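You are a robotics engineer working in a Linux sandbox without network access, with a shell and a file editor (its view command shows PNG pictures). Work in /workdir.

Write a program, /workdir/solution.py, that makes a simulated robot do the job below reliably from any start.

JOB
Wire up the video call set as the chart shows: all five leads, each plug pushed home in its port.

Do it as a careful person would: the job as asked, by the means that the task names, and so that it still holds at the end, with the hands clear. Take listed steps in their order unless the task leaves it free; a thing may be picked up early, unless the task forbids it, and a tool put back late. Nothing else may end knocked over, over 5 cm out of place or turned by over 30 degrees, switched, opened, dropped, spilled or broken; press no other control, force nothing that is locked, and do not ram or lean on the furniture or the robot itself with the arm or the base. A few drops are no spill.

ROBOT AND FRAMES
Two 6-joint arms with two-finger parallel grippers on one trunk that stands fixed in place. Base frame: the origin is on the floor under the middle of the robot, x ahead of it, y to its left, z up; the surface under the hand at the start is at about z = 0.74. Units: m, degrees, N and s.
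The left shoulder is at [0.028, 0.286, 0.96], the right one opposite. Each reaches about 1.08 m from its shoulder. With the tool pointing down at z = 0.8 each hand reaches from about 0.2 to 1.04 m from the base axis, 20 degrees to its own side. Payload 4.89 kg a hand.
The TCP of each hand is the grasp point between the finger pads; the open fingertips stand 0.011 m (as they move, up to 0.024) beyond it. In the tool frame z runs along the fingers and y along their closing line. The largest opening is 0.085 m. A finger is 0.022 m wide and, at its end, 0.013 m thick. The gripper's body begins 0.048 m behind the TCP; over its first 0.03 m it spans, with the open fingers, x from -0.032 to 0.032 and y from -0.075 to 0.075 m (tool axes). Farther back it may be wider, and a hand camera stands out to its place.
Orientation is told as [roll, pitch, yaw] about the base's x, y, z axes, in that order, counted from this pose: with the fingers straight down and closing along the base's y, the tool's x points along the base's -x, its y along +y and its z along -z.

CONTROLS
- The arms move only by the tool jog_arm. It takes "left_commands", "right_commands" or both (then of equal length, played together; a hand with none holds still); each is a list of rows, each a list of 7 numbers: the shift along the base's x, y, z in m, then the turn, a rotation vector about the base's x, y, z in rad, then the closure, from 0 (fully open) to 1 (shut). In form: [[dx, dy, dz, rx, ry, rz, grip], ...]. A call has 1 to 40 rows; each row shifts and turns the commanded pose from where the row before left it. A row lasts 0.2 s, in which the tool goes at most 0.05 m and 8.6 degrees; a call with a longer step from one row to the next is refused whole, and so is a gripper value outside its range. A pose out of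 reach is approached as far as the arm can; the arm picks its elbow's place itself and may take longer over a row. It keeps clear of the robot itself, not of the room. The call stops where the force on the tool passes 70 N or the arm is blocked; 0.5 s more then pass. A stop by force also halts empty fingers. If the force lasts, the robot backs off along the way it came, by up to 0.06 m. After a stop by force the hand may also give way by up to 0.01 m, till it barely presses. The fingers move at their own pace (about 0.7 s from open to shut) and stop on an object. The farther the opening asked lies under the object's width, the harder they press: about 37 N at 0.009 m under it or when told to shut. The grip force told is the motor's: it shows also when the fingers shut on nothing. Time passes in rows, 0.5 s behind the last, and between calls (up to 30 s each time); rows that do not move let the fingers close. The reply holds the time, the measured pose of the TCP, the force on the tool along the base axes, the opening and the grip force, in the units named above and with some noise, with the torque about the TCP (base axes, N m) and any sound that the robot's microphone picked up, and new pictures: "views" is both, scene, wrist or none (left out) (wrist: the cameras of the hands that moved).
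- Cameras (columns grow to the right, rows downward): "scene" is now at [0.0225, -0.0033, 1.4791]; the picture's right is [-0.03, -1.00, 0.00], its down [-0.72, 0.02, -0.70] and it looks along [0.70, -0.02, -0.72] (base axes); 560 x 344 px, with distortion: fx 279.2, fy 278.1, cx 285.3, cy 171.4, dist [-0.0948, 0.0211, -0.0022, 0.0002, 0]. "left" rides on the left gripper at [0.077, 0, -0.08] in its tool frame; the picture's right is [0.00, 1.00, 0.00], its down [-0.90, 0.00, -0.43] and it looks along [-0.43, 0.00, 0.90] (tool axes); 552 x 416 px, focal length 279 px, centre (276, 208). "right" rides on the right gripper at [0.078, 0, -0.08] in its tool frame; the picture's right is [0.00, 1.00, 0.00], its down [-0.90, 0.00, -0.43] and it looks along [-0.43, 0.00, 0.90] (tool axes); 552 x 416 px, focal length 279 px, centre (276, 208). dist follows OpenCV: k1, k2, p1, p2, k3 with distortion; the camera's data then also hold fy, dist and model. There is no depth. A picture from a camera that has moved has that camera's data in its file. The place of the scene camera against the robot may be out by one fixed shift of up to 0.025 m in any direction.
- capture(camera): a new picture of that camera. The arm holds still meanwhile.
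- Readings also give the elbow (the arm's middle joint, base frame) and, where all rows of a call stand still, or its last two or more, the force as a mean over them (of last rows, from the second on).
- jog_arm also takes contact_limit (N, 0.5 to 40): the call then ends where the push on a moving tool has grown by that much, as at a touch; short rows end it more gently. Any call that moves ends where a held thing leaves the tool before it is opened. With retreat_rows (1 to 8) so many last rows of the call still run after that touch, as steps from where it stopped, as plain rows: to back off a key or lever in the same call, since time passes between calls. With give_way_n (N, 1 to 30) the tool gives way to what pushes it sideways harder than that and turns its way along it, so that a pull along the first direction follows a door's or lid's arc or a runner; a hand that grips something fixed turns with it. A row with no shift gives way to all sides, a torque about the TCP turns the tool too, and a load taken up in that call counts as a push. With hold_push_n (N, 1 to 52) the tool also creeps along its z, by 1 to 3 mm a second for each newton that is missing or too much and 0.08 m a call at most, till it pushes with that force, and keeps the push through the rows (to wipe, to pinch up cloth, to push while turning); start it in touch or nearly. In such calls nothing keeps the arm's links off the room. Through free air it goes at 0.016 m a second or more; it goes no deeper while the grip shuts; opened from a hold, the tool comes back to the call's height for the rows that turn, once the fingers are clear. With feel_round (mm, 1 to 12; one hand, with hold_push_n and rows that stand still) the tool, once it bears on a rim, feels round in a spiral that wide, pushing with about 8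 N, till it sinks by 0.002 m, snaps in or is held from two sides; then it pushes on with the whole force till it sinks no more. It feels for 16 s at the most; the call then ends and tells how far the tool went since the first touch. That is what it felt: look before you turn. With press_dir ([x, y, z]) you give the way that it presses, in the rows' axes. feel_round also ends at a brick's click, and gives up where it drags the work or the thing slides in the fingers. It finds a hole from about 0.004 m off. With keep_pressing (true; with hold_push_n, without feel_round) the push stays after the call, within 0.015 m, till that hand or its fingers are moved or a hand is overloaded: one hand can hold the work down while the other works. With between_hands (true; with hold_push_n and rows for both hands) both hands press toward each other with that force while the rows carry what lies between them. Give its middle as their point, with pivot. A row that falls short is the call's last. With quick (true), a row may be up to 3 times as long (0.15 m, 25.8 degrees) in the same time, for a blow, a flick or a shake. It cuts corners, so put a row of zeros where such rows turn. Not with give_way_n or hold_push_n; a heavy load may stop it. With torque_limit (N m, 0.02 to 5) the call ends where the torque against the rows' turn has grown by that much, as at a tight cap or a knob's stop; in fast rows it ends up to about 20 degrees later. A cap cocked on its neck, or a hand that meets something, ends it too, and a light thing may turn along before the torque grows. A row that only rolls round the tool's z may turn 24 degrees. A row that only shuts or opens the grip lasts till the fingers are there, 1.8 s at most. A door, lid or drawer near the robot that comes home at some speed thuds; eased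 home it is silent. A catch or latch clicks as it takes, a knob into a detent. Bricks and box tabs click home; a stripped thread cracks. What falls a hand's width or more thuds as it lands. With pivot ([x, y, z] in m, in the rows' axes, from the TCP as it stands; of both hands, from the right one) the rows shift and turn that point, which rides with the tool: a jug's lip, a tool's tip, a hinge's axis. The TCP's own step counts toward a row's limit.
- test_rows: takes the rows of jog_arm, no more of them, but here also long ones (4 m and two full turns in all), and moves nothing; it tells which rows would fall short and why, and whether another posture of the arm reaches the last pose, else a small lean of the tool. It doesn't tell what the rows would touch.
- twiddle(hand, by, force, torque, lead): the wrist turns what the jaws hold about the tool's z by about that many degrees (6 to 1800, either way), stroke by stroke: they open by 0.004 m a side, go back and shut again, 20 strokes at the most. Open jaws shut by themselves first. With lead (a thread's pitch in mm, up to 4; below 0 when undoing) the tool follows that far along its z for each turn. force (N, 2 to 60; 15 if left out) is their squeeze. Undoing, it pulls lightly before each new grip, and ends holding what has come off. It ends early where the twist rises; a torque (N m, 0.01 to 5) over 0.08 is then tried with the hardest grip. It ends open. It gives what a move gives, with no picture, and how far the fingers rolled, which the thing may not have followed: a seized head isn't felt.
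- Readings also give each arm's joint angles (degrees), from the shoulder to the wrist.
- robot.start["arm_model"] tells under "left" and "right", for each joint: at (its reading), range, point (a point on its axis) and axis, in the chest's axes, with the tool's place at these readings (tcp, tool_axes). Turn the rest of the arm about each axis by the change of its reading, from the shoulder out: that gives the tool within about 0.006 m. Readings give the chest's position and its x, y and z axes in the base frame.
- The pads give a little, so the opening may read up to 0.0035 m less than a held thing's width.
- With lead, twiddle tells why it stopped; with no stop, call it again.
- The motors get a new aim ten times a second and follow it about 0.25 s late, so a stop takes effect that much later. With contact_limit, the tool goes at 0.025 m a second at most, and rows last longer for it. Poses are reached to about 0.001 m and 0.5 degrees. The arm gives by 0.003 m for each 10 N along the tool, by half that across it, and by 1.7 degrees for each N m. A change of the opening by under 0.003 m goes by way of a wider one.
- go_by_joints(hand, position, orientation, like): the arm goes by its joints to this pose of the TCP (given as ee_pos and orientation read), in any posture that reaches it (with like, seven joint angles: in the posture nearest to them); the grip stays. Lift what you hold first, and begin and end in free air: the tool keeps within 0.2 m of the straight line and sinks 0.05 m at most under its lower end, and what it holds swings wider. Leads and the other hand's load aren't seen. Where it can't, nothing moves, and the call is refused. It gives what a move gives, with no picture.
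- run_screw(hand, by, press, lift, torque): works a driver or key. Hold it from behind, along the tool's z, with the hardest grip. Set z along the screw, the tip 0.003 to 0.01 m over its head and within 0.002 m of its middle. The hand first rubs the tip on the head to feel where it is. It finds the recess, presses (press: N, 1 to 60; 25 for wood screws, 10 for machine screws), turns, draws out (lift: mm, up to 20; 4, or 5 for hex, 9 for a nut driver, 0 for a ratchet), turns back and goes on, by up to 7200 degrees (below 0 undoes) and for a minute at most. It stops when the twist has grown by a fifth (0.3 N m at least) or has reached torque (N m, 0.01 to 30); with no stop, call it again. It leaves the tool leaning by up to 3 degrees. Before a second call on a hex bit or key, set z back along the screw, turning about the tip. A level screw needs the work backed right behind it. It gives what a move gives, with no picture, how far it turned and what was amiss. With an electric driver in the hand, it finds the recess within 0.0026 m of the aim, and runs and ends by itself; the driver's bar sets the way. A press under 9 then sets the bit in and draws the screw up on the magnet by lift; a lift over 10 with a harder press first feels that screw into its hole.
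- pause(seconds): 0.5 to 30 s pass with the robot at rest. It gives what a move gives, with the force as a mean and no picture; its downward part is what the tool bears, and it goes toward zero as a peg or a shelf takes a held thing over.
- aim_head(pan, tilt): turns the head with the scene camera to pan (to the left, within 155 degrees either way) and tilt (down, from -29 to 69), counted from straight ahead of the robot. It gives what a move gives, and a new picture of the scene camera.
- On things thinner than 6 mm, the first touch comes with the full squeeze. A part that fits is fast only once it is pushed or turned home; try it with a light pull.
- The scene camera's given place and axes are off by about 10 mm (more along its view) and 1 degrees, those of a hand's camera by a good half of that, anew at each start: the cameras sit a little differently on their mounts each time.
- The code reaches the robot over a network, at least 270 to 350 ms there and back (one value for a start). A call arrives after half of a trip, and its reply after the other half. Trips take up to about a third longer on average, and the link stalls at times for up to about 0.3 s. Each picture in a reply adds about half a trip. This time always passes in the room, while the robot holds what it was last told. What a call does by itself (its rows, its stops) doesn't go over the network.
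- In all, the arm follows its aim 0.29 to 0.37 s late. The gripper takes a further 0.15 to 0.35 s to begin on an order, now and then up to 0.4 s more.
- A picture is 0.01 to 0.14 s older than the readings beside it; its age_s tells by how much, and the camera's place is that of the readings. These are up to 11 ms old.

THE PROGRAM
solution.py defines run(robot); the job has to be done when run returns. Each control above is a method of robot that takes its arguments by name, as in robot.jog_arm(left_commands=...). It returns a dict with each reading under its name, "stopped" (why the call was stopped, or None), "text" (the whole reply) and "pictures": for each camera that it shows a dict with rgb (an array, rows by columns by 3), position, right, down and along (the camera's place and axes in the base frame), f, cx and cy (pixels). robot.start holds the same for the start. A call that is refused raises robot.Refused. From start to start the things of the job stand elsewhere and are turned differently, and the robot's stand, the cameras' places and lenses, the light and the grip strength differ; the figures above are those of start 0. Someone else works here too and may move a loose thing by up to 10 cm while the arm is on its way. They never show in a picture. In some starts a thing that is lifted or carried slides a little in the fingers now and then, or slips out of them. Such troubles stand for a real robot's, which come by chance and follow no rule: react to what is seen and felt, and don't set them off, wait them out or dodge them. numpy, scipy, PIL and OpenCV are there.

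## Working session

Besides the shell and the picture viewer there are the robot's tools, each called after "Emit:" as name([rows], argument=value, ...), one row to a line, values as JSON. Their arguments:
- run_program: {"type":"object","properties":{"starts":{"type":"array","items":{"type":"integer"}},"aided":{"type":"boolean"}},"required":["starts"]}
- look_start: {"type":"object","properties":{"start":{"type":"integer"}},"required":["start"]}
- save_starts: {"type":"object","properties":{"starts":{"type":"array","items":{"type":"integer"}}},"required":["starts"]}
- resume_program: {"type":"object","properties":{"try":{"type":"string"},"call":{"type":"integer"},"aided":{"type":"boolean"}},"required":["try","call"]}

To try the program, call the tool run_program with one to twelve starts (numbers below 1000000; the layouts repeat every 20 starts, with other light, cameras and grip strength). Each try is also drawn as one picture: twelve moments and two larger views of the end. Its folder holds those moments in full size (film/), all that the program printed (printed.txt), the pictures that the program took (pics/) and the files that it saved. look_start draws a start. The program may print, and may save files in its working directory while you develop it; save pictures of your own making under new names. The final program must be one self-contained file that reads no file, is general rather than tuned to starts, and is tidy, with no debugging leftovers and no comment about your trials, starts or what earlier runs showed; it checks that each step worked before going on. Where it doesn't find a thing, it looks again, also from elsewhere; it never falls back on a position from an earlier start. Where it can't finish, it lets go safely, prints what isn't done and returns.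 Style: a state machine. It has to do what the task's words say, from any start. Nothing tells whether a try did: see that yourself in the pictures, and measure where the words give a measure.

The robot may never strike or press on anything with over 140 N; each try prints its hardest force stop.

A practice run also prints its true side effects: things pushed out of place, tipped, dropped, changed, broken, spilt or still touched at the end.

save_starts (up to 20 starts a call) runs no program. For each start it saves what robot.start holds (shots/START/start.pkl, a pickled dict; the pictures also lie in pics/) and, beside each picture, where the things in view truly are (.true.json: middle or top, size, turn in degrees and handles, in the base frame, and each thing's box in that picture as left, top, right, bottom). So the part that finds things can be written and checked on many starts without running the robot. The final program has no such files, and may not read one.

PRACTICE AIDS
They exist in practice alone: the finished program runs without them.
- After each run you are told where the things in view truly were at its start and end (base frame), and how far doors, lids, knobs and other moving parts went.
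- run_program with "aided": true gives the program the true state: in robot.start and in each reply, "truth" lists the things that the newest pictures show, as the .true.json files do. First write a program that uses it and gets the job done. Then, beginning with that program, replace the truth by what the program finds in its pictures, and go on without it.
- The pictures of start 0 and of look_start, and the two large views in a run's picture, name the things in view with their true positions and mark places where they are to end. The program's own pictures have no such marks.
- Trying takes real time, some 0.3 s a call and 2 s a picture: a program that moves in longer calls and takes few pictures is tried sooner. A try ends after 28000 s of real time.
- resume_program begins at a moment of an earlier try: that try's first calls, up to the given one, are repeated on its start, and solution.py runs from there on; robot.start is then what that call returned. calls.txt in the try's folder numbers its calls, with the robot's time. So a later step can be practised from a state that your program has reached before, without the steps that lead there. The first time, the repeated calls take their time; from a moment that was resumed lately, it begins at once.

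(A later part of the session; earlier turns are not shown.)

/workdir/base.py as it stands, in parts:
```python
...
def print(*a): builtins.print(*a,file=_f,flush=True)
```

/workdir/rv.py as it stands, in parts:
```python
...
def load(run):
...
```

```bash
cd /workdir && cat src/a_head.py src/b_view.py src/d_plug.py dbg.py
```

```text
"""Wires up the video call set: five leads, ten plugs, each pushed home in the port of its colour."""
from collections import Counter, namedtuple
from enum import Enum, auto
from itertools import combinations, permutations

import cv2
import numpy as np
from scipy import ndimage
from scipy.optimize import least_squares
from scipy.spatial.distance import cdist
from scipy.spatial.transform import Rotation

MM = 0.001
AHEAD, LEFT, UP = np.eye(3)
TOOL_DOWN = np.diag([-1.0, 1.0, -1.0])
TABLE_Z = 0.74
WOOD = np.array([137.0, 107.0, 72.0], np.float32)

# The chart's ports from left to right: colour, and nominal place along the row of boxes.
PORTS = [("green", 0.326), ("red", 0.244), ("green", 0.160), ("red", 0.100), ("blue", 0.040),
         ("blue", -0.040), ("yellow", -0.100), ("white", -0.160), ("yellow", -0.240), ("white", -0.300)]
PORT_HEIGHT = 0.030
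RIM_WIDTH = 0.0011
STRIP_HEIGHT = 0.0134
STRIP_SIZE = (0.028, 0.006)
FOOT_RECESS = 0.0023

# Each lead's plug: its body (length, width, height), the radius of its edges, the length of its metal tip,
# the port's hole, whether that is round, and the mix of colour channels in which the plug stands out.
Kind = namedtuple("Kind", "body radius tip hole is_round mix")
KINDS = {"red": Kind((0.030, 0.020, 0.0105), 0.0017, 0.009, (0.0145, 0.0050), False, (1.0, -1.0, 0.0)),
         "green": Kind((0.028, 0.011, 0.011), 0.0029, 0.014, (0.0040, 0.0040), True, (-1.0, 1.0, 0.0)),
         "blue": Kind((0.028, 0.017, 0.0095), 0.0016, 0.009, (0.0125, 0.0050), False, (-1.0, 0.0, 1.0)),
         "yellow": Kind((0.026, 0.015, 0.013), 0.0018, 0.013, (0.0122, 0.0085), False, (0.5, 0.5, -1.0)),
         "white": Kind((0.028, 0.012, 0.012), 0.0026, 0.010, (0.0060, 0.0060), True, (-0.7, 0.0, 1.0))}
SLEEVE_LENGTH = 0.010
SLEEVE_RADIUS = 0.0035
LOOP_DEPTH = 0.21
CABLE_WIDTH = 0.004

FULL_OPENING = 0.085
PAD_HALF_WIDTH = 0.011
PAD_LENGTH = 0.0372
PAD_EDGE_OFFSET = 0.0042
PAD_EDGE_WIDTH = 0.0064


def turn(axis, degrees):
    return Rotation.from_euler(axis, degrees, degrees=True).as_matrix()


def rotation(vector):
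    return cv2.Rodrigues(np.array(vector, float))[0]


def rotation_vector(matrix):
    return Rotation.from_matrix(matrix).as_rotvec()


def tool_axes(yaw, tilt, roll=0.0):
    """Tool orientation with the fingers leaning forward by tilt, heading along yaw."""
    return turn("z", yaw) @ turn("x", roll) @ turn("y", -tilt) @ TOOL_DOWN


def fingertip(opening):
    """How far the fingertips stand beyond the TCP; they swing on links as the gripper shuts."""
    return np.sqrt(0.0575 ** 2 - (opening / 2 - 0.0057) ** 2) - 0.0333


def ramp(value, low, high):
    return np.clip((value - low) / (high - low), 0.0, 1.0)


def heading(yaw):
    return turn("z", yaw) @ AHEAD


def wrapped(degrees):
    return (degrees + 180.0) % 360.0 - 180.0


def box_points(low, high, step):
    """A grid of points that fills a box."""
    lines = [np.linspace(a, b, int(np.ceil((b - a) / step)) + 1) for a, b in zip(low, high)]
    return np.stack(np.meshgrid(*lines), -1).reshape(-1, 3)


# ---------------------------------------------------------------- pictures

class Camera:
    """A hand camera: its mount in the tool frame and the colour balance that makes the table's wood neutral."""

    def __init__(self, picture, position, axes):
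        self.position = (np.array(picture["position"], float) - position) @ axes
        told = np.array([picture["right"], picture["down"], picture["along"]], float).T
        self.axes = Rotation.from_matrix(axes.T @ told).as_matrix()
        self.focal = float(picture["f"])
        self.centre = np.array([picture["cx"], picture["cy"]], float) - 0.5
        self.error = np.zeros(6)
        self.gain = np.ones(3, np.float32)

    def mount(self, error=None):
        error = self.error if error is None else error
        return self.position + self.axes @ error[:3], self.axes @ rotation(error[3:])

    def balance(self, rgb):
        hue, saturation, value = cv2.split(cv2.cvtColor(np.ascontiguousarray(rgb), cv2.COLOR_RGB2HSV))
        wood = (hue > 7) & (hue < 24) & (saturation > 75) & (saturation < 170) & (value > 60)
        if wood.mean() >= 0.05:
            self.gain = WOOD / np.median(rgb[wood], axis=0).astype(np.float32)
        return rgb.astype(np.float32) * self.gain


class View:
    """One picture of a hand camera, with the tool's pose and the opening at that moment."""

    def __init__(self, camera, rgb, position, axes, opening):
        self.camera = camera
        self.rgb = camera.balance(rgb)
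        self.position, self.axes, self.opening = position, axes, opening
        self.maps = {}

    def pose(self, error=None):
        position, axes = self.camera.mount(error)
        return self.position + self.axes @ position, self.axes @ axes

    def project(self, points, error=None):
        position, axes = self.pose(error)
        local = (points - position) @ axes
        return local[..., :2] / np.maximum(local[..., 2:], 1e-3) * self.camera.focal + self.camera.centre

    def on_level(self, pixels, z):
        """The points at height z that the pixels show."""
        position, axes = self.pose()
        rays = np.c_[(pixels - self.camera.centre) / self.camera.focal, np.ones(len(pixels))] @ axes.T
        return position + rays * (z - position[2]) / np.minimum(rays[:, 2:], -1e-3)

    def inside(self, pixels, margin=2):
        height, width = self.rgb.shape[:2]
        return ((pixels[..., 0] > margin) & (pixels[..., 0] < width - 1 - margin)
                & (pixels[..., 1] > margin) & (pixels[..., 1] < height - 1 - margin))

    def sample(self, image, points):
        """The image's values at a grid of points of the room."""
        return pick(image, self.project(points))

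    def colour(self, name):
        """How much each pixel looks like that lead's colour, from 0 to 1."""
        if name not in self.maps:
            r, g, b = cv2.split(cv2.GaussianBlur(self.rgb, (0, 0), 0.6))
            if name == "red":
                score = ramp((r - np.maximum(g, b)) / (r + 15), 0.33, 0.52)
            elif name == "green":
                score = ramp((g - np.maximum(r, b)) / (g + 15), 0.06, 0.28)
            elif name == "blue":
                score = ramp((b - r) / (b + 15), 0.15, 0.45) * ramp((b - g) / (b + 15), 0.05, 0.2)
            elif name == "yellow":
                score = ramp((g - b) / (g + 15), 0.42, 0.66) * ramp(g / (r + 1), 0.6, 0.7) * ramp(r / (g + 1), 0.9, 1.05)
            else:
                score = ramp(b / (r + 1), 0.64, 0.78) * ramp(b, 65, 95) * ramp(r / (b + 1), 0.8, 0.95)
            self.maps[name] = score.astype(np.float32)
        return self.maps[name]

    def contrast(self, name):
        """A mix of the channels that is high on that lead and near zero on wood, lit or shaded."""
        return (self.rgb / WOOD) @ np.float32(KINDS[name].mix)

    def wood_around(self, point):
        """The share of bare wood on a ring round a point of the table."""
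        angles = np.linspace(0, 2 * np.pi, 24, endpoint=False)
        pixels = self.project(point + 0.024 * np.c_[np.cos(angles), np.sin(angles), 0 * angles])
        r, g, b = (pick(self.rgb, pixels) / WOOD).T
        wood = (g > 0.3) & (abs(r - g) < 0.2 * g) & (abs(b - g) < 0.3 * g)
        return wood.sum() / max(np.sum(~self.hidden(pixels)), 8)

    def hidden(self, pixels):
        """Which of the pixels lie outside the picture or on the hand's own fingers."""
        if "fingers" not in self.maps:
            mask = np.zeros(self.rgb.shape[:2], np.float32)
            half, tip = self.opening / 2, fingertip(self.opening)
            for side in (1, -1):
                for y, z in (((half, half + 0.009), (tip - 0.04, tip + MM)), ((half, half + 0.016), (tip - 0.04, tip - 0.007)),
                             ((half - 0.012 * ramp(half, 0.015, 0.04), half + 0.034), (tip - 0.075, tip - 0.036))):
                    corners = np.array([(x, side * b, c) for x in (-0.012, 0.012) for b in y for c in z])
                    outline = self.project(self.position + corners @ self.axes.T)
                    cv2.fillConvexPoly(mask, cv2.convexHull(np.int32(np.round(outline))), 1.0)
            self.maps["fingers"] = mask
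        return ~self.inside(pixels) | (pick(self.maps["fingers"], pixels) > 0.0)


def pick(image, pixels):
    """The image's values at a list or a grid of pixels."""
    grid = np.clip(pixels, -100, 2000).astype(np.float32).reshape(-1, *pixels.shape[-2:])
    return cv2.remap(image, grid, None, cv2.INTER_LINEAR).reshape(pixels.shape[:-1] + image.shape[2:])


def plane_grid(half_u, half_v, step):
    return np.meshgrid(*(np.arange(-round(half / step), round(half / step) + 1) * step for half in (half_u, half_v)))


def soft_shape(u, v, size, blur, is_round=False):
    """A blurred rectangle or disc."""
    if is_round:
        return ramp(size[0] / 2 - np.hypot(u, v), -blur, blur)
    return ramp(size[0] / 2 - abs(u), -blur, blur) * ramp(size[1] / 2 - abs(v), -blur, blur)


def peak(score, needed):
    """Offset (columns, rows) of the highest score from the middle, to a fraction of a cell; None if it is unclear."""
    i, j = np.unravel_index(np.argmax(score), score.shape)
    if score[i, j] < needed or not (0 < i < score.shape[0] - 1 and 0 < j < score.shape[1] - 1):
        return None
    shift = [0.5 * (a - c) / min(a - 2 * b + c, -1e-9) for a, b, c in (score[i, j - 1:j + 2], score[i - 1:i + 2, j])]
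    return np.array([j, i]) + shift - (np.array(score.shape[::-1]) - 1) / 2


# ---------------------------------------------------------------- plugs

CORNERS = np.array(np.meshgrid(*[(-1.0, 1.0)] * 3)).reshape(3, -1).T
ON_TABLE = (0.02, 0.02, 0.0003, 0.03, 0.03, 0.5)
IN_PORT = (0.008, 0.002, 0.0002, 0.005, 0.01, 0.06)


class Plug:
    """A plug's body: its middle and its axes (x toward the metal tip, z across its flat side)."""

    def __init__(self, name, position, axes, quality=0.0):
        self.name, self.position, self.axes, self.quality = name, np.array(position, float), axes, quality
        self.kind = KINDS[name]
        self.size = np.array(self.kind.body)

    @property
    def yaw(self):
        return np.degrees(np.arctan2(self.axes[1, 0], self.axes[0, 0]))

    def points(self, local):
        return self.position + np.asarray(local, float) @ self.axes.T

    def moved(self, change):
        """The plug shifted along, and turned about, its own axes."""
        return Plug(self.name, self.points(change[:3]), self.axes @ rotation(change[3:]), self.quality)

    def parts(self, margin=0.0):
        """Points that fill the body, the metal tip and the sleeve."""
        half, hole = self.size / 2, np.array(self.kind.hole) / 2
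        boxes = [(-half, half), (np.r_[half[0], -hole], np.r_[half[0] + self.kind.tip, hole]),
                 (-np.r_[half[0] + SLEEVE_LENGTH, SLEEVE_RADIUS, SLEEVE_RADIUS], np.r_[-half[0], SLEEVE_RADIUS, SLEEVE_RADIUS])]
        return [self.points(box_points(low - margin, high + margin, 0.005)) for low, high in boxes]

    def circles(self, view, local):
        """The picture's circles (centres, radii) of balls that round off the body at these places of its core."""
        points = self.points(local * (self.size / 2 - self.kind.radius))
        position, axes = view.pose()
        return view.project(points), self.kind.radius * view.camera.focal / np.maximum((points - position) @ axes[:, 2], 0.01)

    def outline(self, view):
        """The body's outline, but for where the cable leaves it: places of the core, pixels and outward normals."""
        centres = self.circles(view, CORNERS)[0]
        ring = cv2.convexHull(centres.astype(np.float32), returnPoints=False).ravel()
        local, normals = [], []
        for a, b in zip(ring, np.roll(ring, -1)):
            side = centres[b] - centres[a]
            count = int(np.clip(np.linalg.norm(side) / 2.0, 1, 25))
            local.extend(CORNERS[a] + np.outer((np.arange(count) + 0.5) / count, CORNERS[b] - CORNERS[a]))
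            normals.extend([np.array([side[1], -side[0]]) / max(np.linalg.norm(side), 1e-6)] * count)
        local, normals = np.array(local), np.array(normals)
        centres, radii = self.circles(view, local)
        pixels = centres + normals * radii[:, None]
        sleeve = view.project(self.points(np.outer(-self.size[0] / 2 - np.linspace(0, 2 * SLEEVE_LENGTH, 12), AHEAD)))
        gap = np.linalg.norm((pixels + normals)[:, None] - sleeve, axis=2).min(axis=1)
        free = gap > radii * 3.5 * MM / self.kind.radius + 1.0
        return local[free], pixels[free], normals[free]

    def covers(self, view, pixels, margin=1.0):
        """Which of the pixels show the body."""
        centres, radii = self.circles(view, CORNERS)
        hull = cv2.convexHull(centres.astype(np.float32))
        depths = [cv2.pointPolygonTest(hull, pixel.tolist(), True) for pixel in np.reshape(pixels, (-1, 2))]
        return np.reshape(depths, np.shape(pixels)[:-1]) > -radii.mean() - margin

    def fill(self, view):
        """How well the lead's colour fills the body, and how well the start of the cable."""
        inner = np.array(np.meshgrid(np.linspace(-0.4, 0.4, 5), (-0.3, 0.0, 0.3), (-0.3, 0.3))).reshape(3, -1).T * self.size
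        cable = np.outer(-self.size[0] / 2 - np.linspace(0.008, 0.024, 5), AHEAD) + np.outer((-3, 0, 3), LEFT * MM)[:, None]
        body, cable = (view.sample(view.colour(self.name), self.points(local)) for local in (inner, cable))
        return body.mean(), np.max(cable * [[0.8], [1.0], [0.8]], axis=0).mean()

    def likeness(self, view):
        """High where the lead's colour fills the body and the cable behind it, and nothing around them."""
        _, pixels, normals = self.outline(view)
        margin = 3 * MM * view.camera.focal / np.linalg.norm(self.position - view.pose()[0])
        around = pick(view.colour(self.name), pixels + normals * margin).mean() if len(pixels) else 1.0
        tip = view.sample(view.colour(self.name), self.points(box_points((0.004, -0.002, 0), (0.007, 0.002, 0), 0.002) + self.size * AHEAD / 2))
        body, cable = self.fill(view)
        return body + 0.5 * cable - 0.2 * tip.mean() - around


def find_edges(plug, view, reach):
    """Where the picture shows the body's outline, in the form of Plug.outline, and the number of places looked at."""
    local, pixels, normals = plug.outline(view)
    if len(pixels):
        seen = ~view.hidden(pixels + 2 * normals)
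        local, pixels, normals = local[seen], pixels[seen], normals[seen]
    if not len(pixels):
        return local, pixels, normals, 0
    steps = np.arange(-reach - 2.5, reach + 2.51, 0.25)
    lines = pixels[:, None] + normals[:, None] * steps[:, None]
    fall = -ndimage.gaussian_filter1d(pick(view.contrast(plug.name), lines), 3.0, order=1, mode="nearest")[:, 8:-8]
    colour = pick(view.colour(plug.name), lines)
    crossing = colour[:, :-16] - colour[:, 16:] > 0.3
    rows, best = np.arange(len(pixels)), np.clip(np.argmax(fall * crossing, axis=1), 1, fall.shape[1] - 2)
    a, b, c = (fall[rows, best + k] for k in (-1, 0, 1))
    found = crossing[rows, best] & (b >= np.maximum(a, c)) & (b > 0.004)
    offset = steps[best + 8] + 0.3 + 0.125 * (a - c) / np.minimum(a - 2 * b + c, -1e-9)
    return local[found], (pixels + normals * offset[:, None])[found], normals[found], len(pixels)


def fit_plug(guess, view, spread):
    """Moves the plug, as far as spread allows along and about its axes, till its outline fits the view."""
    change, spread, quality = np.zeros(6), np.array(spread, float), 0.0
    for reach in (6, 3, 2):
        local, pixels, normals, sought = find_edges(guess.moved(change), view, reach)
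        if len(pixels) < 8:
            return Plug(guess.name, guess.position, guess.axes)

        def residuals(values):
            centres, radii = guess.moved(values).circles(view, local)
            return np.r_[((centres - pixels) * normals).sum(axis=1) + radii, values / spread]

        result = least_squares(residuals, change, x_scale=spread, loss="soft_l1", f_scale=0.2 * reach, max_nfev=15)
        change = result.x
        quality = np.sum(abs(result.fun[:len(pixels)]) < 1.0) / max(sought, 16)
    plug = guess.moved(change)
    plug.quality = quality
    return plug


def locate(guess, view, row):
    """Fits a plug that lies on the table about there; its quality is low unless outline, colour and place all suit."""
    slid = [guess.moved(np.r_[ahead, np.zeros(5)]) for ahead in np.arange(-0.009, 0.01, 0.003)]
    plug = fit_plug(max(slid, key=lambda plug: plug.likeness(view)), view, ON_TABLE)
    ends = plug.points(np.outer((plug.size[0] / 2, -plug.size[0] / 2 - 2 * SLEEVE_LENGTH), AHEAD))
    likeness = plug.likeness(view) if row.from_base(ends)[:, 0].max() < 2 * MM else 0.0
    plug.quality = min(0.6 * plug.quality + 0.3 * likeness, likeness - 0.3)
    return plug


def find_plugs(view, name, row, seated=()):
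    """The plugs of that colour that lie on the table before the boxes, the clearest first."""
    step, height = 1.5 * MM, KINDS[name].body[2] / 2
    x, y = np.meshgrid(np.arange(-0.42, 0.0, step), np.arange(-0.43, 0.46, step))
    grid = row.to_base(np.stack([x, y, np.full_like(x, height)], -1))
    colour = view.sample(view.colour(name), grid)
    cover, wide = (cv2.GaussianBlur(colour, (0, 0), width / step) for width in (4.5 * MM, 16 * MM))
    blobs = np.argwhere((cover > 0.45) & (wide < 0.7) & (cover == ndimage.maximum_filter(cover, 11)))
    plugs = []
    for i, j in sorted(blobs, key=lambda blob: wide[tuple(blob)] - cover[tuple(blob)])[:8]:
        pixel = view.project(grid[i, j])
        if any(plug.covers(view, pixel) for plug in seated) or view.wood_around(grid[i, j]) < 0.25:
            continue
        guesses = [Plug(name, grid[i, j] + heading(yaw) * ahead, turn("z", yaw)) for yaw in range(0, 360, 15) for ahead in (0.0, 0.005)]
        guess = max(guesses, key=lambda guess: guess.likeness(view))
        fits = [locate(guess.moved(np.r_[np.zeros(5), angle]), view, row) for angle in (0.0, np.pi)]
        plugs.append(max(fits, key=lambda plug: plug.quality))
    return distinct([plug for plug in plugs if plug.quality > 0.55])


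def distinct(plugs):
    """The plugs without those that were found twice, the clearest first."""
    kept = []
    for plug in sorted(plugs, key=lambda plug: -plug.quality):
        if all(np.linalg.norm(plug.position - other.position) > 0.012 for other in kept):
            kept.append(plug)
    return kept


def seat(row, index):
    """The plug as it sits when it is home in that port."""
    name = PORTS[index][0]
    return Plug(name, row.port(index) - heading(row.yaw) * KINDS[name].body[0] / 2, row.axes)


def find_gap(view, row, index):
    """How far the farther front corner of the plug in that port stands off the box; None if the view shows no plug there."""
    register(view, row, index)
    fits = [fit_plug(seat(row, index).moved(np.r_[-out, np.zeros(5)]), view, IN_PORT) for out in (0.0, 0.005, 0.010)]
    plug = max(fits, key=lambda plug: plug.quality + plug.fill(view)[0])
    if plug.quality < 0.4 or plug.fill(view)[0] < 0.7:
        return None
    return -row.from_base(plug.points(plug.size / 2 * [(1, 1, 0), (1, -1, 0)]))[:, 0].min()


def find_cables(view, row, plug, heights):
    """Where on the table the leads in the view would be if they ran at these heights; the plug itself is left out."""
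    masks = {name: np.uint8(view.colour(name) > 0.5) for name in KINDS}
    for part, name in zip(plug.parts(2 * MM), (plug.name, "white", plug.name)):
        cv2.fillConvexPoly(masks[name], cv2.convexHull(np.int32(np.round(view.project(part)))), 0)
    mask = np.max(list(masks.values()), axis=0)
    pixels = np.argwhere(cv2.morphologyEx(mask, cv2.MORPH_OPEN, np.ones((2, 2), np.uint8)))[::3, ::-1]
    pixels = pixels[row.from_base(view.on_level(pixels, row.table))[:, 0] < -2 * MM]
    points = np.vstack([view.on_level(pixels, row.table + height) for height in heights])
    return points[np.linalg.norm(points - plug.position, axis=1) < 0.22]


def trace_cable(view, row, plug):
    """Follows the cable over the table from its plug on; yields points of it with their headings away from the plug."""
    point = plug.points(-AHEAD * (plug.size[0] / 2 + SLEEVE_LENGTH))
    point[2] = row.table + CABLE_WIDTH / 2
    yaw, gaps, bends = plug.yaw + 180.0, 0, np.arange(-36.0, 37.0, 4.0)
    for _ in range(30):
        ahead = point + np.array([np.outer((0.003, 0.006, 0.009), heading(yaw + bend)) for bend in bends])
        score = view.sample(view.colour(plug.name), ahead).mean(axis=1)
        gaps = gaps + 1 if score.max() < 0.5 else 0
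        if gaps > 3:
            return
        if not gaps:
            yaw += bends[np.argmax(ndimage.gaussian_filter1d(score, 2.0) - 0.002 * abs(bends))]
        if heading(yaw) @ (point - plug.position) < 0.0:
            return
        point = point + 0.005 * heading(yaw)
        if not gaps:
            yield point, yaw


# ---- debug wrapper
import pickle as _pickle, time as _time, traceback as _tb, re as _re
np.set_printoptions(precision=1, suppress=True, linewidth=200)
_dbg = open("dbg.txt", "w"); _views = open("views.pkl", "wb")
def say(*a):
    print(_re.sub(r"\[ +", "[", _re.sub(r"(?<=\S) +", " ", " ".join(map(str, a)))), file=_dbg, flush=True)
class _Spy:
    def __init__(s, robot):
        s._r = robot; s.start = robot.start; s.Refused = robot.Refused; s.f = open("log.pkl", "wb"); s.n = 0
        s._save("start", {}, robot.start); s.last = robot.start; s.truth = robot.start.get("truth")
    def _save(s, name, kw, rep):
        rep = dict(rep)
        if "pictures" in rep:
            rep["pictures"] = {k: dict(p, rgb=cv2.imencode(".png", p["rgb"])[1]) for k, p in rep["pictures"].items()}
        _pickle.dump((name, kw, rep), s.f); s.f.flush()
    def __getattr__(s, name):
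        def call(**kw):
            rep = getattr(s._r, name)(**kw); s.n += 1; s._save(name, kw, rep); s.last = rep
            if rep.get("truth"): s.truth = rep["truth"]
            if name == "jog_arm":
                h = "left" if "left_commands" in kw else "right"
                extra = [l for l in rep["text"].split("\n") if not l.startswith(("left", "right", "chest", "t:", "head", "stops so far"))]
                extra = [e[:90] for e in extra if e.strip()]
                if rep["stopped"] or extra:
                    J = JOB[0]; p = J.row.from_base(rep[h + "_ee_pos"]) * 1e3 if J.row else ""
                    say("     #%d" % s.n, p, "F", np.round(rep[h + "_contact_force"], 1), "w%.1f" % (rep[h + "_gripper_width"] * 1e3), *extra)
            return rep
        return call
JOB = [None]
def _pl(J, p):
    return "%s%s y%.0f q%.2f" % (p.name[0], np.round(J.row.from_base(p.position)[:2] * 1e3).astype(int), wrapped(p.yaw - J.row.yaw), p.quality)
def _wrap_state(name):
    f = getattr(Job, name)
    def g(J):
        JOB[0] = J; n0 = SPY.n; t0 = _time.process_time(); r = f(J); x = []
        if name == "survey" and J.row: x = [J.row.values[:4] * [1e3, 1e3, 1e3, 1]]
        if name == "overview": x = ["seated", "".join(map(str, sorted(J.seated))), "|", "; ".join("%d %s" % (i, _pl(J, p)) for i, p in sorted(J.loose.items()))]
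        if name == "inspect":
            x = ["port", J.port, J.hand.name[0], _pl(J, J.plug), "try", J.failures(J.plug)]
            if r is State.APPROACH:
                G = J.grip; x += [J.purpose.name, "tilt %.0f" % G.tilt, "yaw %.0f" % G.yaw, "shift %.0f" % ((G.point - J.plug.position) @ J.plug.axes[:, 0] * 1e3), "clr %.1f" % (G.clearance * 1e3), *([] if G.entry is None else ["entry", G.entry[:2] * 1e3]), *(["back"] if len(G.exits) > (G.entry is not None) else [])]
        if name in ("grasp", "carry"): x = ["w%.1f" % (J.hand.width * 1e3), "g%.0f" % SPY.last.get(J.hand.name + "_finger_force", 0)]
        if name == "insert": x = ["at", (J.hand.position - J.place_for(seat(J.row, J.port))[0]) * 1e3]
        say("%s #%d-%d -> %s" % (name, n0 + 1, SPY.n, r.name if r else ""), *x, "(cpu %.1f)" % (_time.process_time() - t0) if _time.process_time() - t0 > 5 else "")
        return r
    setattr(Job, name, g)
for _s in State: _wrap_state(_s.name.lower())
_look = Hand.look
def _look2(h):
    v = _look(h); J = JOB[0]; c = h.camera
    _pickle.dump(dict(n=SPY.n, hand=h.name, position=v.position, axes=v.axes, opening=v.opening, camera=dict(c.__dict__), row=J.row.values.copy() if J.row else None,
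                      seated=set(J.seated), loose={i: (p.name, p.position, p.axes) for i, p in J.loose.items()}, port=J.port), _views); _views.flush()
    return v
Hand.look = _look2
_gap = Job.port_gap
def _gap2(J, i):
    n0 = SPY.n; r = _gap(J, i); say("   gap", i, "#%d-%d" % (n0 + 1, SPY.n), None if r is None else "%.1f" % (r * 1e3)); return r
Job.port_gap = _gap2
_run = run
def run(robot):
    global SPY
    SPY = _Spy(robot)
    try:
        _run(SPY)
    except Exception:
        say(_tb.format_exc()); print(_tb.format_exc()[-600:])
```

```bash
cd /workdir && cat src/c_row.py sum.py rv.py
```

```text
# ---------------------------------------------------------------- the row of boxes

class Row:
    """The boxes' front plane and the ports in it. Its frame: x into the boxes, y to the left, z up from the table."""

    def __init__(self, x, y, yaw):
        self.values = np.r_[x, y, TABLE_Z, yaw, np.zeros(len(PORTS))]

    @property
    def table(self):
        return self.values[2]

    @property
    def yaw(self):
        return self.values[3]

    @property
    def axes(self):
        return rotation(UP * np.radians(self.yaw))

    def to_base(self, points):
        return np.asarray(points, float) @ self.axes.T + self.values[:3]

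    def from_base(self, points):
        return (np.asarray(points, float) - self.values[:3]) @ self.axes

    def places(self):
        return np.array([place for _, place in PORTS]) + self.values[4:]

    def port(self, index, height=PORT_HEIGHT):
        return self.to_base([0.0, self.places()[index], height])

    def solid(self):
        """Points of the boxes' fronts and tops, of the webcam, of the microphone and of what stands on the next table."""
        mic, webcam = self.places()[:2]
        return self.to_base(np.vstack([box_points((0.0, -0.37, 0.0), (0.0, 0.39, 0.060), 0.006),
                                       box_points((0.012, -0.37, 0.066), (0.07, 0.39, 0.066), 0.012),
                                       box_points((0.008, webcam - 0.03, 0.102), (0.05, webcam + 0.03, 0.155), 0.01),
                                       box_points((0.025, mic - 0.01, 0.06), (0.06, mic + 0.01, 0.17), 0.013),
                                       box_points((0.002, mic - 0.02, 0.17), (0.04, mic + 0.02, 0.23), 0.013),
                                       box_points((-0.35, 0.44, 0.0), (0.0, 0.44, 0.09), 0.015)]))


def find_row(views):
    """Finds the line of coloured strips that matches the chart; returns the row and the number of strips seen."""
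    step = 3 * MM
    xs, ys = np.arange(0.35, 1.15, step), np.arange(-0.8, 0.8, step)
    x, y = np.meshgrid(xs, ys, indexing="ij")
    grid = np.stack([x, y, np.full_like(x, TABLE_Z + STRIP_HEIGHT)], -1)
    maps = {}
    for name in ("green", "red", "blue", "yellow"):
        seen = [cv2.blur(view.sample(view.colour(name), grid), (7, 1)) for view in views]
        peaks = ndimage.maximum_filter(np.minimum(np.max(seen, axis=0) * 2, 1.0), (7, 5))
        maps[name] = cv2.GaussianBlur(peaks, (0, 0), 1.5)
    best = (None, -1.0)
    for yaw in np.arange(-24, 25, 1.5):
        total = 0
        for name, place in PORTS:
            if name in maps:
                shift = turn("z", yaw) @ LEFT * place / step
                total = total + cv2.warpAffine(maps[name], np.float32([[1, 0, -shift[1]], [0, 1, -shift[0]]]), x.shape[::-1])
        i, j = np.unravel_index(np.argmax(total), total.shape)
        if total[i, j] > best[1]:
            best = (Row(xs[i], ys[j], yaw), float(total[i, j]))
    return best


def find_mark(view, row, index, is_hole, reach):
    """The pixel of a port's hole or of its coloured strip, sought within reach of where it is expected."""
    name = PORTS[index][0]
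    size = np.array(KINDS[name].hole if is_hole else STRIP_SIZE)
    middle = row.port(index, PORT_HEIGHT if is_hole else STRIP_HEIGHT)
    plane = row.axes.T[1:]
    rough = reach > 5 * MM
    step = (0.8 if rough else 0.3) * MM
    half = size / 2 + 2.6 * MM
    u, v = plane_grid(*half, step)
    if not view.inside(view.project(middle + np.array([half, -half, half * [1, -1], half * [-1, 1]]) @ plane)).all():
        return None
    blur = np.linalg.norm(middle - view.pose()[0]) / view.camera.focal
    is_round = is_hole and KINDS[name].is_round
    shapes = [soft_shape(u, v, size, blur, is_round)]
    grid = middle + np.stack(plane_grid(*(half + reach), step), -1) @ plane
    if rough:
        misfit = cv2.matchTemplate(view.sample(view.colour(name), grid), shapes[0].astype(np.float32), cv2.TM_SQDIFF)
        offset = peak(1 - misfit / shapes[0].sum(), 0.3)
    else:
        if is_hole:
            shapes.append(soft_shape(u, v, size + 2 * RIM_WIDTH, blur, is_round))
        basis = np.linalg.qr(np.stack([np.ones_like(u), u, v] + shapes, -1).reshape(u.size, -1))[0]
        basis = basis.T.reshape(-1, *u.shape).astype(np.float32)
        explained, spread = 0, 6.0 * u.size
        for image in cv2.split(view.sample(view.rgb, grid)):
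            image = image - image.mean()
            parts = [cv2.matchTemplate(image, part, cv2.TM_CCORR) ** 2 for part in basis]
            explained = explained + sum(parts[3:])
            spread = spread + cv2.matchTemplate(image * image, np.ones(u.shape, np.float32), cv2.TM_CCORR) - sum(parts[:3])
        offset = peak(explained / spread, 0.62 if is_hole else 0.8)
    return None if offset is None else view.project(middle + offset * step @ plane)


def pad_match(view, side, reach, step):
    """A corner of a finger pad's grey edge, and how well that edge fits the picture at shifts of up to reach."""
    length = 0.020
    corner = view.position + view.axes @ [PAD_HALF_WIDTH, side * (view.opening / 2 + PAD_EDGE_OFFSET),
                                          fingertip(view.opening) - PAD_LENGTH]
    half = np.array([PAD_EDGE_WIDTH / 2 + 2 * MM, length / 2])
    u, v = plane_grid(*half, step)
    shape = soft_shape(u, v - 3 * MM, (PAD_EDGE_WIDTH, length), 2 * step).astype(np.float32)
    grid = np.stack(plane_grid(*(half + reach), step), -1) + [0.0, length / 2 - 3 * MM]
    image = view.sample(view.rgb.min(axis=2), corner + grid @ view.axes.T[1:])
    return corner, cv2.matchTemplate(image, shape, cv2.TM_CCOEFF_NORMED)


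def place_camera(view):
    """Sets the camera's place on its mount so that both open finger pads are where the picture shows them."""
    camera, step, best = view.camera, 0.6 * MM, (0.0, None)
    for depth in np.arange(-0.045, 0.045, 1.5 * MM):
        camera.error = np.r_[0.0, 0.0, depth, np.zeros(3)]
        score = sum(pad_match(view, side, 0.024, step)[1] for side in (1, -1)) / 2
        offset = peak(score, 0.6)
        if offset is not None and score.max() > best[0]:
            best = (score.max(), camera.error - np.r_[np.r_[0.0, offset * step] @ camera.axes, np.zeros(3)])
    camera.error = np.zeros(6) if best[1] is None else best[1]
    return best[0]


def find_pad(view, side):
    """The place of a finger pad's corner and the pixel where it is seen, or None."""
    step = 0.2 * MM
    corner, score = pad_match(view, side, 3 * MM, step)
    offset = peak(score, 0.75)
    return None if offset is None else (corner, view.project(corner + offset * step @ view.axes.T[1:]))


def sight_marks(row, view, reach):
    """The ports' holes and strips that the view shows: their indices, heights and pixels."""
    rough = reach > 5 * MM
    marks = [(index, PORT_HEIGHT if is_hole else STRIP_HEIGHT, find_mark(view, row, index, is_hole, reach))
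             for index, (name, _) in enumerate(PORTS) for is_hole in (False, True)
             if not (rough and (is_hole or name == "white"))]
    marks = [mark for mark in marks if mark[2] is not None]
    return tuple(map(np.array, zip(*marks)))


def adjust(row, views, reach):
    """Fits the row and the cameras' mounts to the ports and finger pads in the views; returns the marks' misses."""
    cameras = list(dict.fromkeys(view.camera for view in views))
    marks = [(view, sight_marks(row, view, reach)) for view in views]
    pads = [(view, find_pad(view, side)) for view in views for side in (1, -1)]
    count = len(row.values)
    prior = np.r_[row.values[:2], TABLE_Z, row.yaw, np.zeros(len(PORTS) + 6 * len(cameras))]
    spread = np.r_[0.05, 0.05, 0.5 * MM, 5.0, np.full(len(PORTS), 0.4 * MM),
                   np.tile([10 * MM] * 3 + [0.012] * 3, len(cameras))]
    noise = 1.5 if reach > 5 * MM else 0.5

    def misses(values):
        row.values = values[:count]
        errors = dict(zip(cameras, values[count:].reshape(-1, 6)))
        places = row.places()
        of_marks = [view.project(row.to_base(np.c_[0.0 * seen[0], places[seen[0]], seen[1]]), errors[view.camera]) - seen[2]
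                    for view, seen in marks if seen]
        of_pads = [view.project(seen[0], errors[view.camera]) - seen[1] for view, seen in pads if seen]
        return np.vstack([np.zeros((0, 2))] + of_marks), np.reshape(of_pads, (-1, 2))

    def residuals(values):
        of_marks, of_pads = misses(values)
        return np.r_[of_marks.ravel() / noise, of_pads.ravel() / 0.5, (values - prior) / spread]

    values = np.r_[row.values, np.concatenate([camera.error for camera in cameras])]
    values = least_squares(residuals, values, x_scale=spread, loss="soft_l1", f_scale=1.5, max_nfev=30).x
    for camera, error in zip(cameras, values[count:].reshape(-1, 6)):
        camera.error = error
    return misses(values)[0]


def register(view, row, index):
    """Corrects the view's distance from the boxes by the line, beside that port, where their front meets the wood."""
    step = 0.25 * MM
    x, y = np.meshgrid(FOOT_RECESS + np.arange(-28, 29) * step, row.places()[index] + np.r_[-24:-12, 13:25] * MM)
    r, _, b = cv2.split(view.sample(view.rgb, row.to_base(np.stack([x, y, 0 * x], -1))))
    fall = -ndimage.gaussian_filter1d(np.median(r - 1.3 * b, axis=0), 4.0, order=1, mode="nearest")[16:-16]
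    view.position = view.position - heading(row.yaw) * (np.argmax(fall) - len(fall) // 2) * step
# sum.py run[_startN] [-v]: one line per episode; plain successes are folded
import re,sys,glob
verbose='-v' in sys.argv
for d in sorted(glob.glob(f'runs/{sys.argv[1]}*' if '_' not in sys.argv[1] else f'runs/{sys.argv[1]}'),key=lambda d:int(d.split('start')[1])):
    t=open(d+'/dbg.txt').read()
    t=re.sub(r' stops so far: \d+, the hardest at \d+ N','',t); t=re.sub(r'(?m)^     #\d+ \[[^\n]* w[\d.]+\n','',t)
    t=t.replace('the force on the tool changed by as much as was asked','LIM').replace('the held thing left the tool','LEFT').replace('stopped in row','r')
    t=re.sub(r' \((left|right) hand\):','',t); t=re.sub(r'(LIM|LEFT);.*','\\1',t)
    print('==',d[5:],re.search(r'survey \S+ -> \S+ ?(.*)',t)[1][:40])
    eps=re.split(r'(?m)^(?=inspect )',t); ok=[]
    def flush():
        if ok: print('  ok:',' '.join(ok)); ok.clear()
    for e in eps:
        L=e.strip().split('\n'); m=re.match(r'inspect #(\d+)-\d+ -> (\w+) port (\d) (\w) (.*)',L[0])
        gaps=re.findall(r'gap (\d) #\S+ (\S+)',e); extra=[]
        if m:
            states=[l.split()[0] for l in L if not l.startswith(' ')]
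            ev=[l for l in L if l.startswith('     #')]
            if states[:6]==['inspect','approach','grasp','carry','insert','release'] and len(ev)<=2 and not verbose:
                ok.append(m[3]+('s' if 'clr 4.5' in m[5] else '')+('e' if 'entry' in m[5] and 'entry [0. 0.]' not in m[5] else '')+('b' if 'back' in m[5] else '')+('f' if 'first touch' in e else '')+('' if 'snap' in e else 'N'))
                rest=L[[i for i,l in enumerate(L) if l.startswith('release')][0]+1:]
            else:
                flush(); print(f'  #{m[1]} p{m[3]}',m[5].replace('clr 1.0','')); rest=L[1:]
        else: rest=L[1:]
        out=[]
        for l in rest:
            mo=re.match(r'overview #(\d+)-(\d+) -> (\w+) seated (\d*)',l)
            if mo:
                if int(mo[2])-int(mo[1])>5: out.append(f'overview #{mo[1]}-{mo[2]} seated {mo[4]}')
            elif l.startswith('   gap'): pass
            elif l.startswith(('finish','release')) or re.match('approach .* GRASP',l): pass
            else: out.append(re.sub(r'(\d)\.\d(?=[^w]*\] F)','\\1',l.strip())[:120].replace(' -> OVERVIEW','').replace(' -> ','>'))
        if gaps:
            odd=[(a,b) for a,b in gaps if b=='None' or abs(float(b))>0.9]; out.append(f'{len(gaps)} gaps '+' '.join(f'{a}:{b}' for a,b in odd))
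        if out: flush(); print('     ',' | '.join(out))
    flush()
# rebuilds the views of a run
import pickle,rl,lib,numpy as np,cv2
from lib import *
np.set_printoptions(precision=1,suppress=True,linewidth=200)
def load(run):
    d='runs/'+run; raw=[]; f=open(d+'/log.pkl','rb')
    while True:
        try: raw.append(pickle.load(f))
        except EOFError: break
    recs={}; f=open(d+'/views.pkl','rb')
    while True:
        try: r=pickle.load(f); recs[r['n']]=r
        except EOFError: break
    def get(n):
        while n not in recs: n+=1
        r=recs[n]; c=Camera.__new__(Camera); c.__dict__.update(r['camera'])
        v=View(c,cv2.imdecode(raw[n][2]['pictures'][r['hand']]['rgb'],1),r['position'],r['axes'],r['opening'])
        row=Row(0,0,0)
        if r['row'] is not None: row.values=r['row']
        v.row=row; v.rec=r; v.n=n; v.truth=raw[n][2].get('truth'); v.loose={i:Plug(*p) for i,p in r['loose'].items()}
        return v
    get.raw=raw; get.recs=recs
    return get
def tile(v,plugs,centre,r=45,z=4,img=None,label='',pts=None):
    c=np.round(centre).astype(int)
    im=(255*np.clip(v.rgb/230,0,1)**0.75).astype(np.uint8)[...,::-1] if img is None else np.repeat(np.clip(img*255,0,255).astype(np.uint8)[...,None],3,2)
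    im=cv2.copyMakeBorder(np.ascontiguousarray(im),400,400,400,400,0)[c[1]-r+400:c[1]+r+400,c[0]-r+400:c[0]+r+400]
    im=cv2.resize(im,None,fx=z,fy=z,interpolation=cv2.INTER_CUBIC)
    f=lambda p:tuple(np.round((p-c+r+0.5)*z-0.5).astype(int).tolist())
    for p,col in zip(plugs,[(255,255,0),(255,0,255),(0,255,255)]*9):
        for q in p.outline(v)[1]: cv2.circle(im,f(q),1,col,-1)
    if pts is not None:
        for q in pts: cv2.circle(im,f(q),1,(0,0,0),-1)
    im=np.ascontiguousarray(im[::-1,::-1]); cv2.putText(im,label,(3,14),0,0.5,(255,255,255),1)
    return im
def sheet(ims,cols,out='v/a.png'):
    ims=list(ims)
    while len(ims)%cols: ims.append(ims[0]*0)
    cv2.imwrite(out,np.vstack([np.hstack(ims[i:i+cols]) for i in range(0,len(ims),cols)]))
```

```bash
cd /workdir && cat > t_txt.py <<'EOF'
import pickle,glob,re,collections
C=collections.Counter()
for d in sorted(glob.glob('runs/01[89]*')):
    try: f=open(d+'/log.pkl','rb')
    except: continue
    while True:
        try: n,kw,rep=pickle.load(f)
        except EOFError: break
        if n!='jog_arm': continue
        for l in rep['text'].split('\n'):
            if not l.startswith(("left", "right", "chest", "t:", "head", "stops so far")) and l.strip():
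                C[re.sub(r'-?[\d.]+','#',l)[:260]]+=1
        C['keys '+' '.join(k for k in rep if not k.startswith(('left','right')))]+=1
for k,v in C.most_common(): print(v,k)
EOF
python3 t_txt.py; cat t_miss.py
```

```text
3495 keys stopped text t chest position chest axes head pan, tilt truth pictures
181 heard: snap
108 stopped in row # (left hand): the force on the tool changed by as much as was asked; the commanded pose now lies on the row's line, as far along as the tool got
102 stopped in row # (right hand): the force on the tool changed by as much as was asked; the commanded pose now lies on the row's line, as far along as the tool got
51 keys stopped text t chest position chest axes head pan, tilt heard stopped in row 13 (left hand) truth pictures
35 keys stopped text t chest position chest axes head pan, tilt heard stopped in row 13 (right hand) truth pictures
32 keys stopped text t chest position chest axes head pan, tilt heard stopped in row 15 (right hand) truth pictures
19 keys stopped text t chest position chest axes head pan, tilt heard stopped in row 14 (right hand) truth pictures
17 keys stopped text t chest position chest axes head pan, tilt heard stopped in row 15 (left hand) truth pictures
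15 keys stopped text t chest position chest axes head pan, tilt heard stopped in row 16 (left hand) truth pictures
8 the left tool went since the first touch: [#, #, #]
8 stopped in row # (left hand): it sank and bears again, or is held from two sides; the commanded pose is now the measured one
7 keys stopped text t the left tool went since the first touch chest position chest axes head pan, tilt heard stopped in row 3 (left hand) truth pictures
6 keys stopped text t chest position chest axes head pan, tilt stopped in row 5 (left hand) truth pictures
5 keys stopped text t chest position chest axes head pan, tilt stopped in row 10 (left hand) truth pictures
5 keys stopped text t chest position chest axes head pan, tilt stopped in row 5 (right hand) truth pictures
4 stopped in row # (left hand): the held thing left the tool; the commanded pose is now the measured one
4 the right tool went since the first touch: [#, #, #]
4 keys stopped text t chest position chest axes head pan, tilt stopped in row 3 (left hand) truth pictures
3 keys stopped text t chest position chest axes head pan, tilt stopped in row 6 (left hand) truth pictures
3 stopped in row # (right hand): it sank and bears again, or is held from two sides; the commanded pose is now the measured one
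3 keys stopped text t chest position chest axes head pan, tilt heard truth pictures
3 keys stopped text t the right tool went since the first touch chest position chest axes head pan, tilt stopped in row 3 (right hand) truth pictures
2 stopped in row # (right hand): the held thing left the tool; the commanded pose is now the measured one
2 keys stopped text t chest position chest axes head pan, tilt stopped in row 9 (left hand) truth pictures
2 keys stopped text t chest position chest axes head pan, tilt stopped in row 14 (left hand) truth pictures
2 keys stopped text t chest position chest axes head pan, tilt stopped in row 6 (right hand) truth pictures
2 keys stopped text t chest position chest axes head pan, tilt stopped in row 11 (right hand) truth pictures
1 keys stopped text t chest position chest axes head pan, tilt stopped in row 2 (left hand) truth pictures
1 heard: thud
1 keys stopped text t chest position chest axes head pan, tilt heard stopped in row 12 (right hand) truth pictures
1 keys stopped text t chest position chest axes head pan, tilt stopped in row 15 (left hand) truth pictures
1 keys stopped text t chest position chest axes head pan, tilt heard stopped in row 5 (left hand) truth pictures
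1 keys stopped text t chest position chest axes head pan, tilt stopped in row 10 (right hand) truth pictures
1 keys stopped text t the right tool went since the first touch chest position chest axes head pan, tilt heard stopped in row 3 (right hand) truth pictures
1 keys stopped text t chest position chest axes head pan, tilt stopped in row 14 (right hand) truth pictures
1 heard: pop
1 keys stopped text t chest position chest axes head pan, tilt stopped in row 3 (right hand) truth pictures
1 keys stopped text t chest position chest axes head pan, tilt stopped in row 4 (right hand) truth pictures
1 keys stopped text t chest position chest axes head pan, tilt stopped in row 7 (left hand) truth pictures
1 keys stopped text t chest position chest axes head pan, tilt stopped in row 13 (left hand) truth pictures
1 keys stopped text t the left tool went since the first touch chest position chest axes head pan, tilt stopped in row 3 (left hand) truth pictures
1 keys stopped text t chest position chest axes head pan, tilt heard stopped in row 7 (left hand) truth pictures
1 keys stopped text t chest position chest axes head pan, tilt stopped in row 12 (right hand) truth pictures
1 keys stopped text t chest position chest axes head pan, tilt stopped in row 13 (right hand) truth pictures
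1 keys stopped text t chest position chest axes head pan, tilt stopped in row 7 (right hand) truth pictures
1 keys stopped text t chest position chest axes head pan, tilt stopped in row 11 (left hand) truth pictures
from rv import *
import re,glob,sys
E={}
for d in sorted(sum([glob.glob('runs/%s_start*'%r) for r in sys.argv[1:]],[])):
    t=open(d+'/dbg.txt').read(); get=load(d[5:]); row=get(max(get.recs)).row
    for e in re.split(r'(?m)^(?=inspect )',t)[1:]:
        m=re.search(r'carry #\d+-(\d+) -> INSERT',e)
        if not m: continue
        port=int(re.search(r'port (\d)',e)[1]); n=int(m[1]); kw=get.raw[n][1]; h='left' if 'left_commands' in kw else 'right'
        a,b=(row.from_base(get.raw[k][2][h+'_ee_pos'])*1e3 for k in (n,n+1)); F=get.raw[n+1][2][h+'_contact_force']
        miss='snap' not in get.raw[n+1][2]['text']
        E.setdefault((port,h[0]),[]).append(np.r_[(b-a)[1:],F[1:],miss])
        if miss:
            w=re.search(r'first touch: (\[.*?\])',e); at=re.search(r'insert #\S+ -> (\w+) at (\[.*?\])',e)
            print(d[5:].replace('_start',':'),n,re.search(r'port.*?q',e)[0][5:-2],re.search(r'tilt.*',e)[0][:34],'| dy %.1f'%(a[1]-row.places()[port]*1e3),'push',b-a,'felt',np.array(eval(w[1]))*1e3 if w else '',at[1],at[2])
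for k in sorted(E):
    A=np.array(E[k]); ok=A[A[:,4]==0]; print(k,len(A),'miss',int(A[:,4].sum()),'dy,dz,Fy,Fz',ok[:,:4].mean(0),ok[:,:4].std(0))
```

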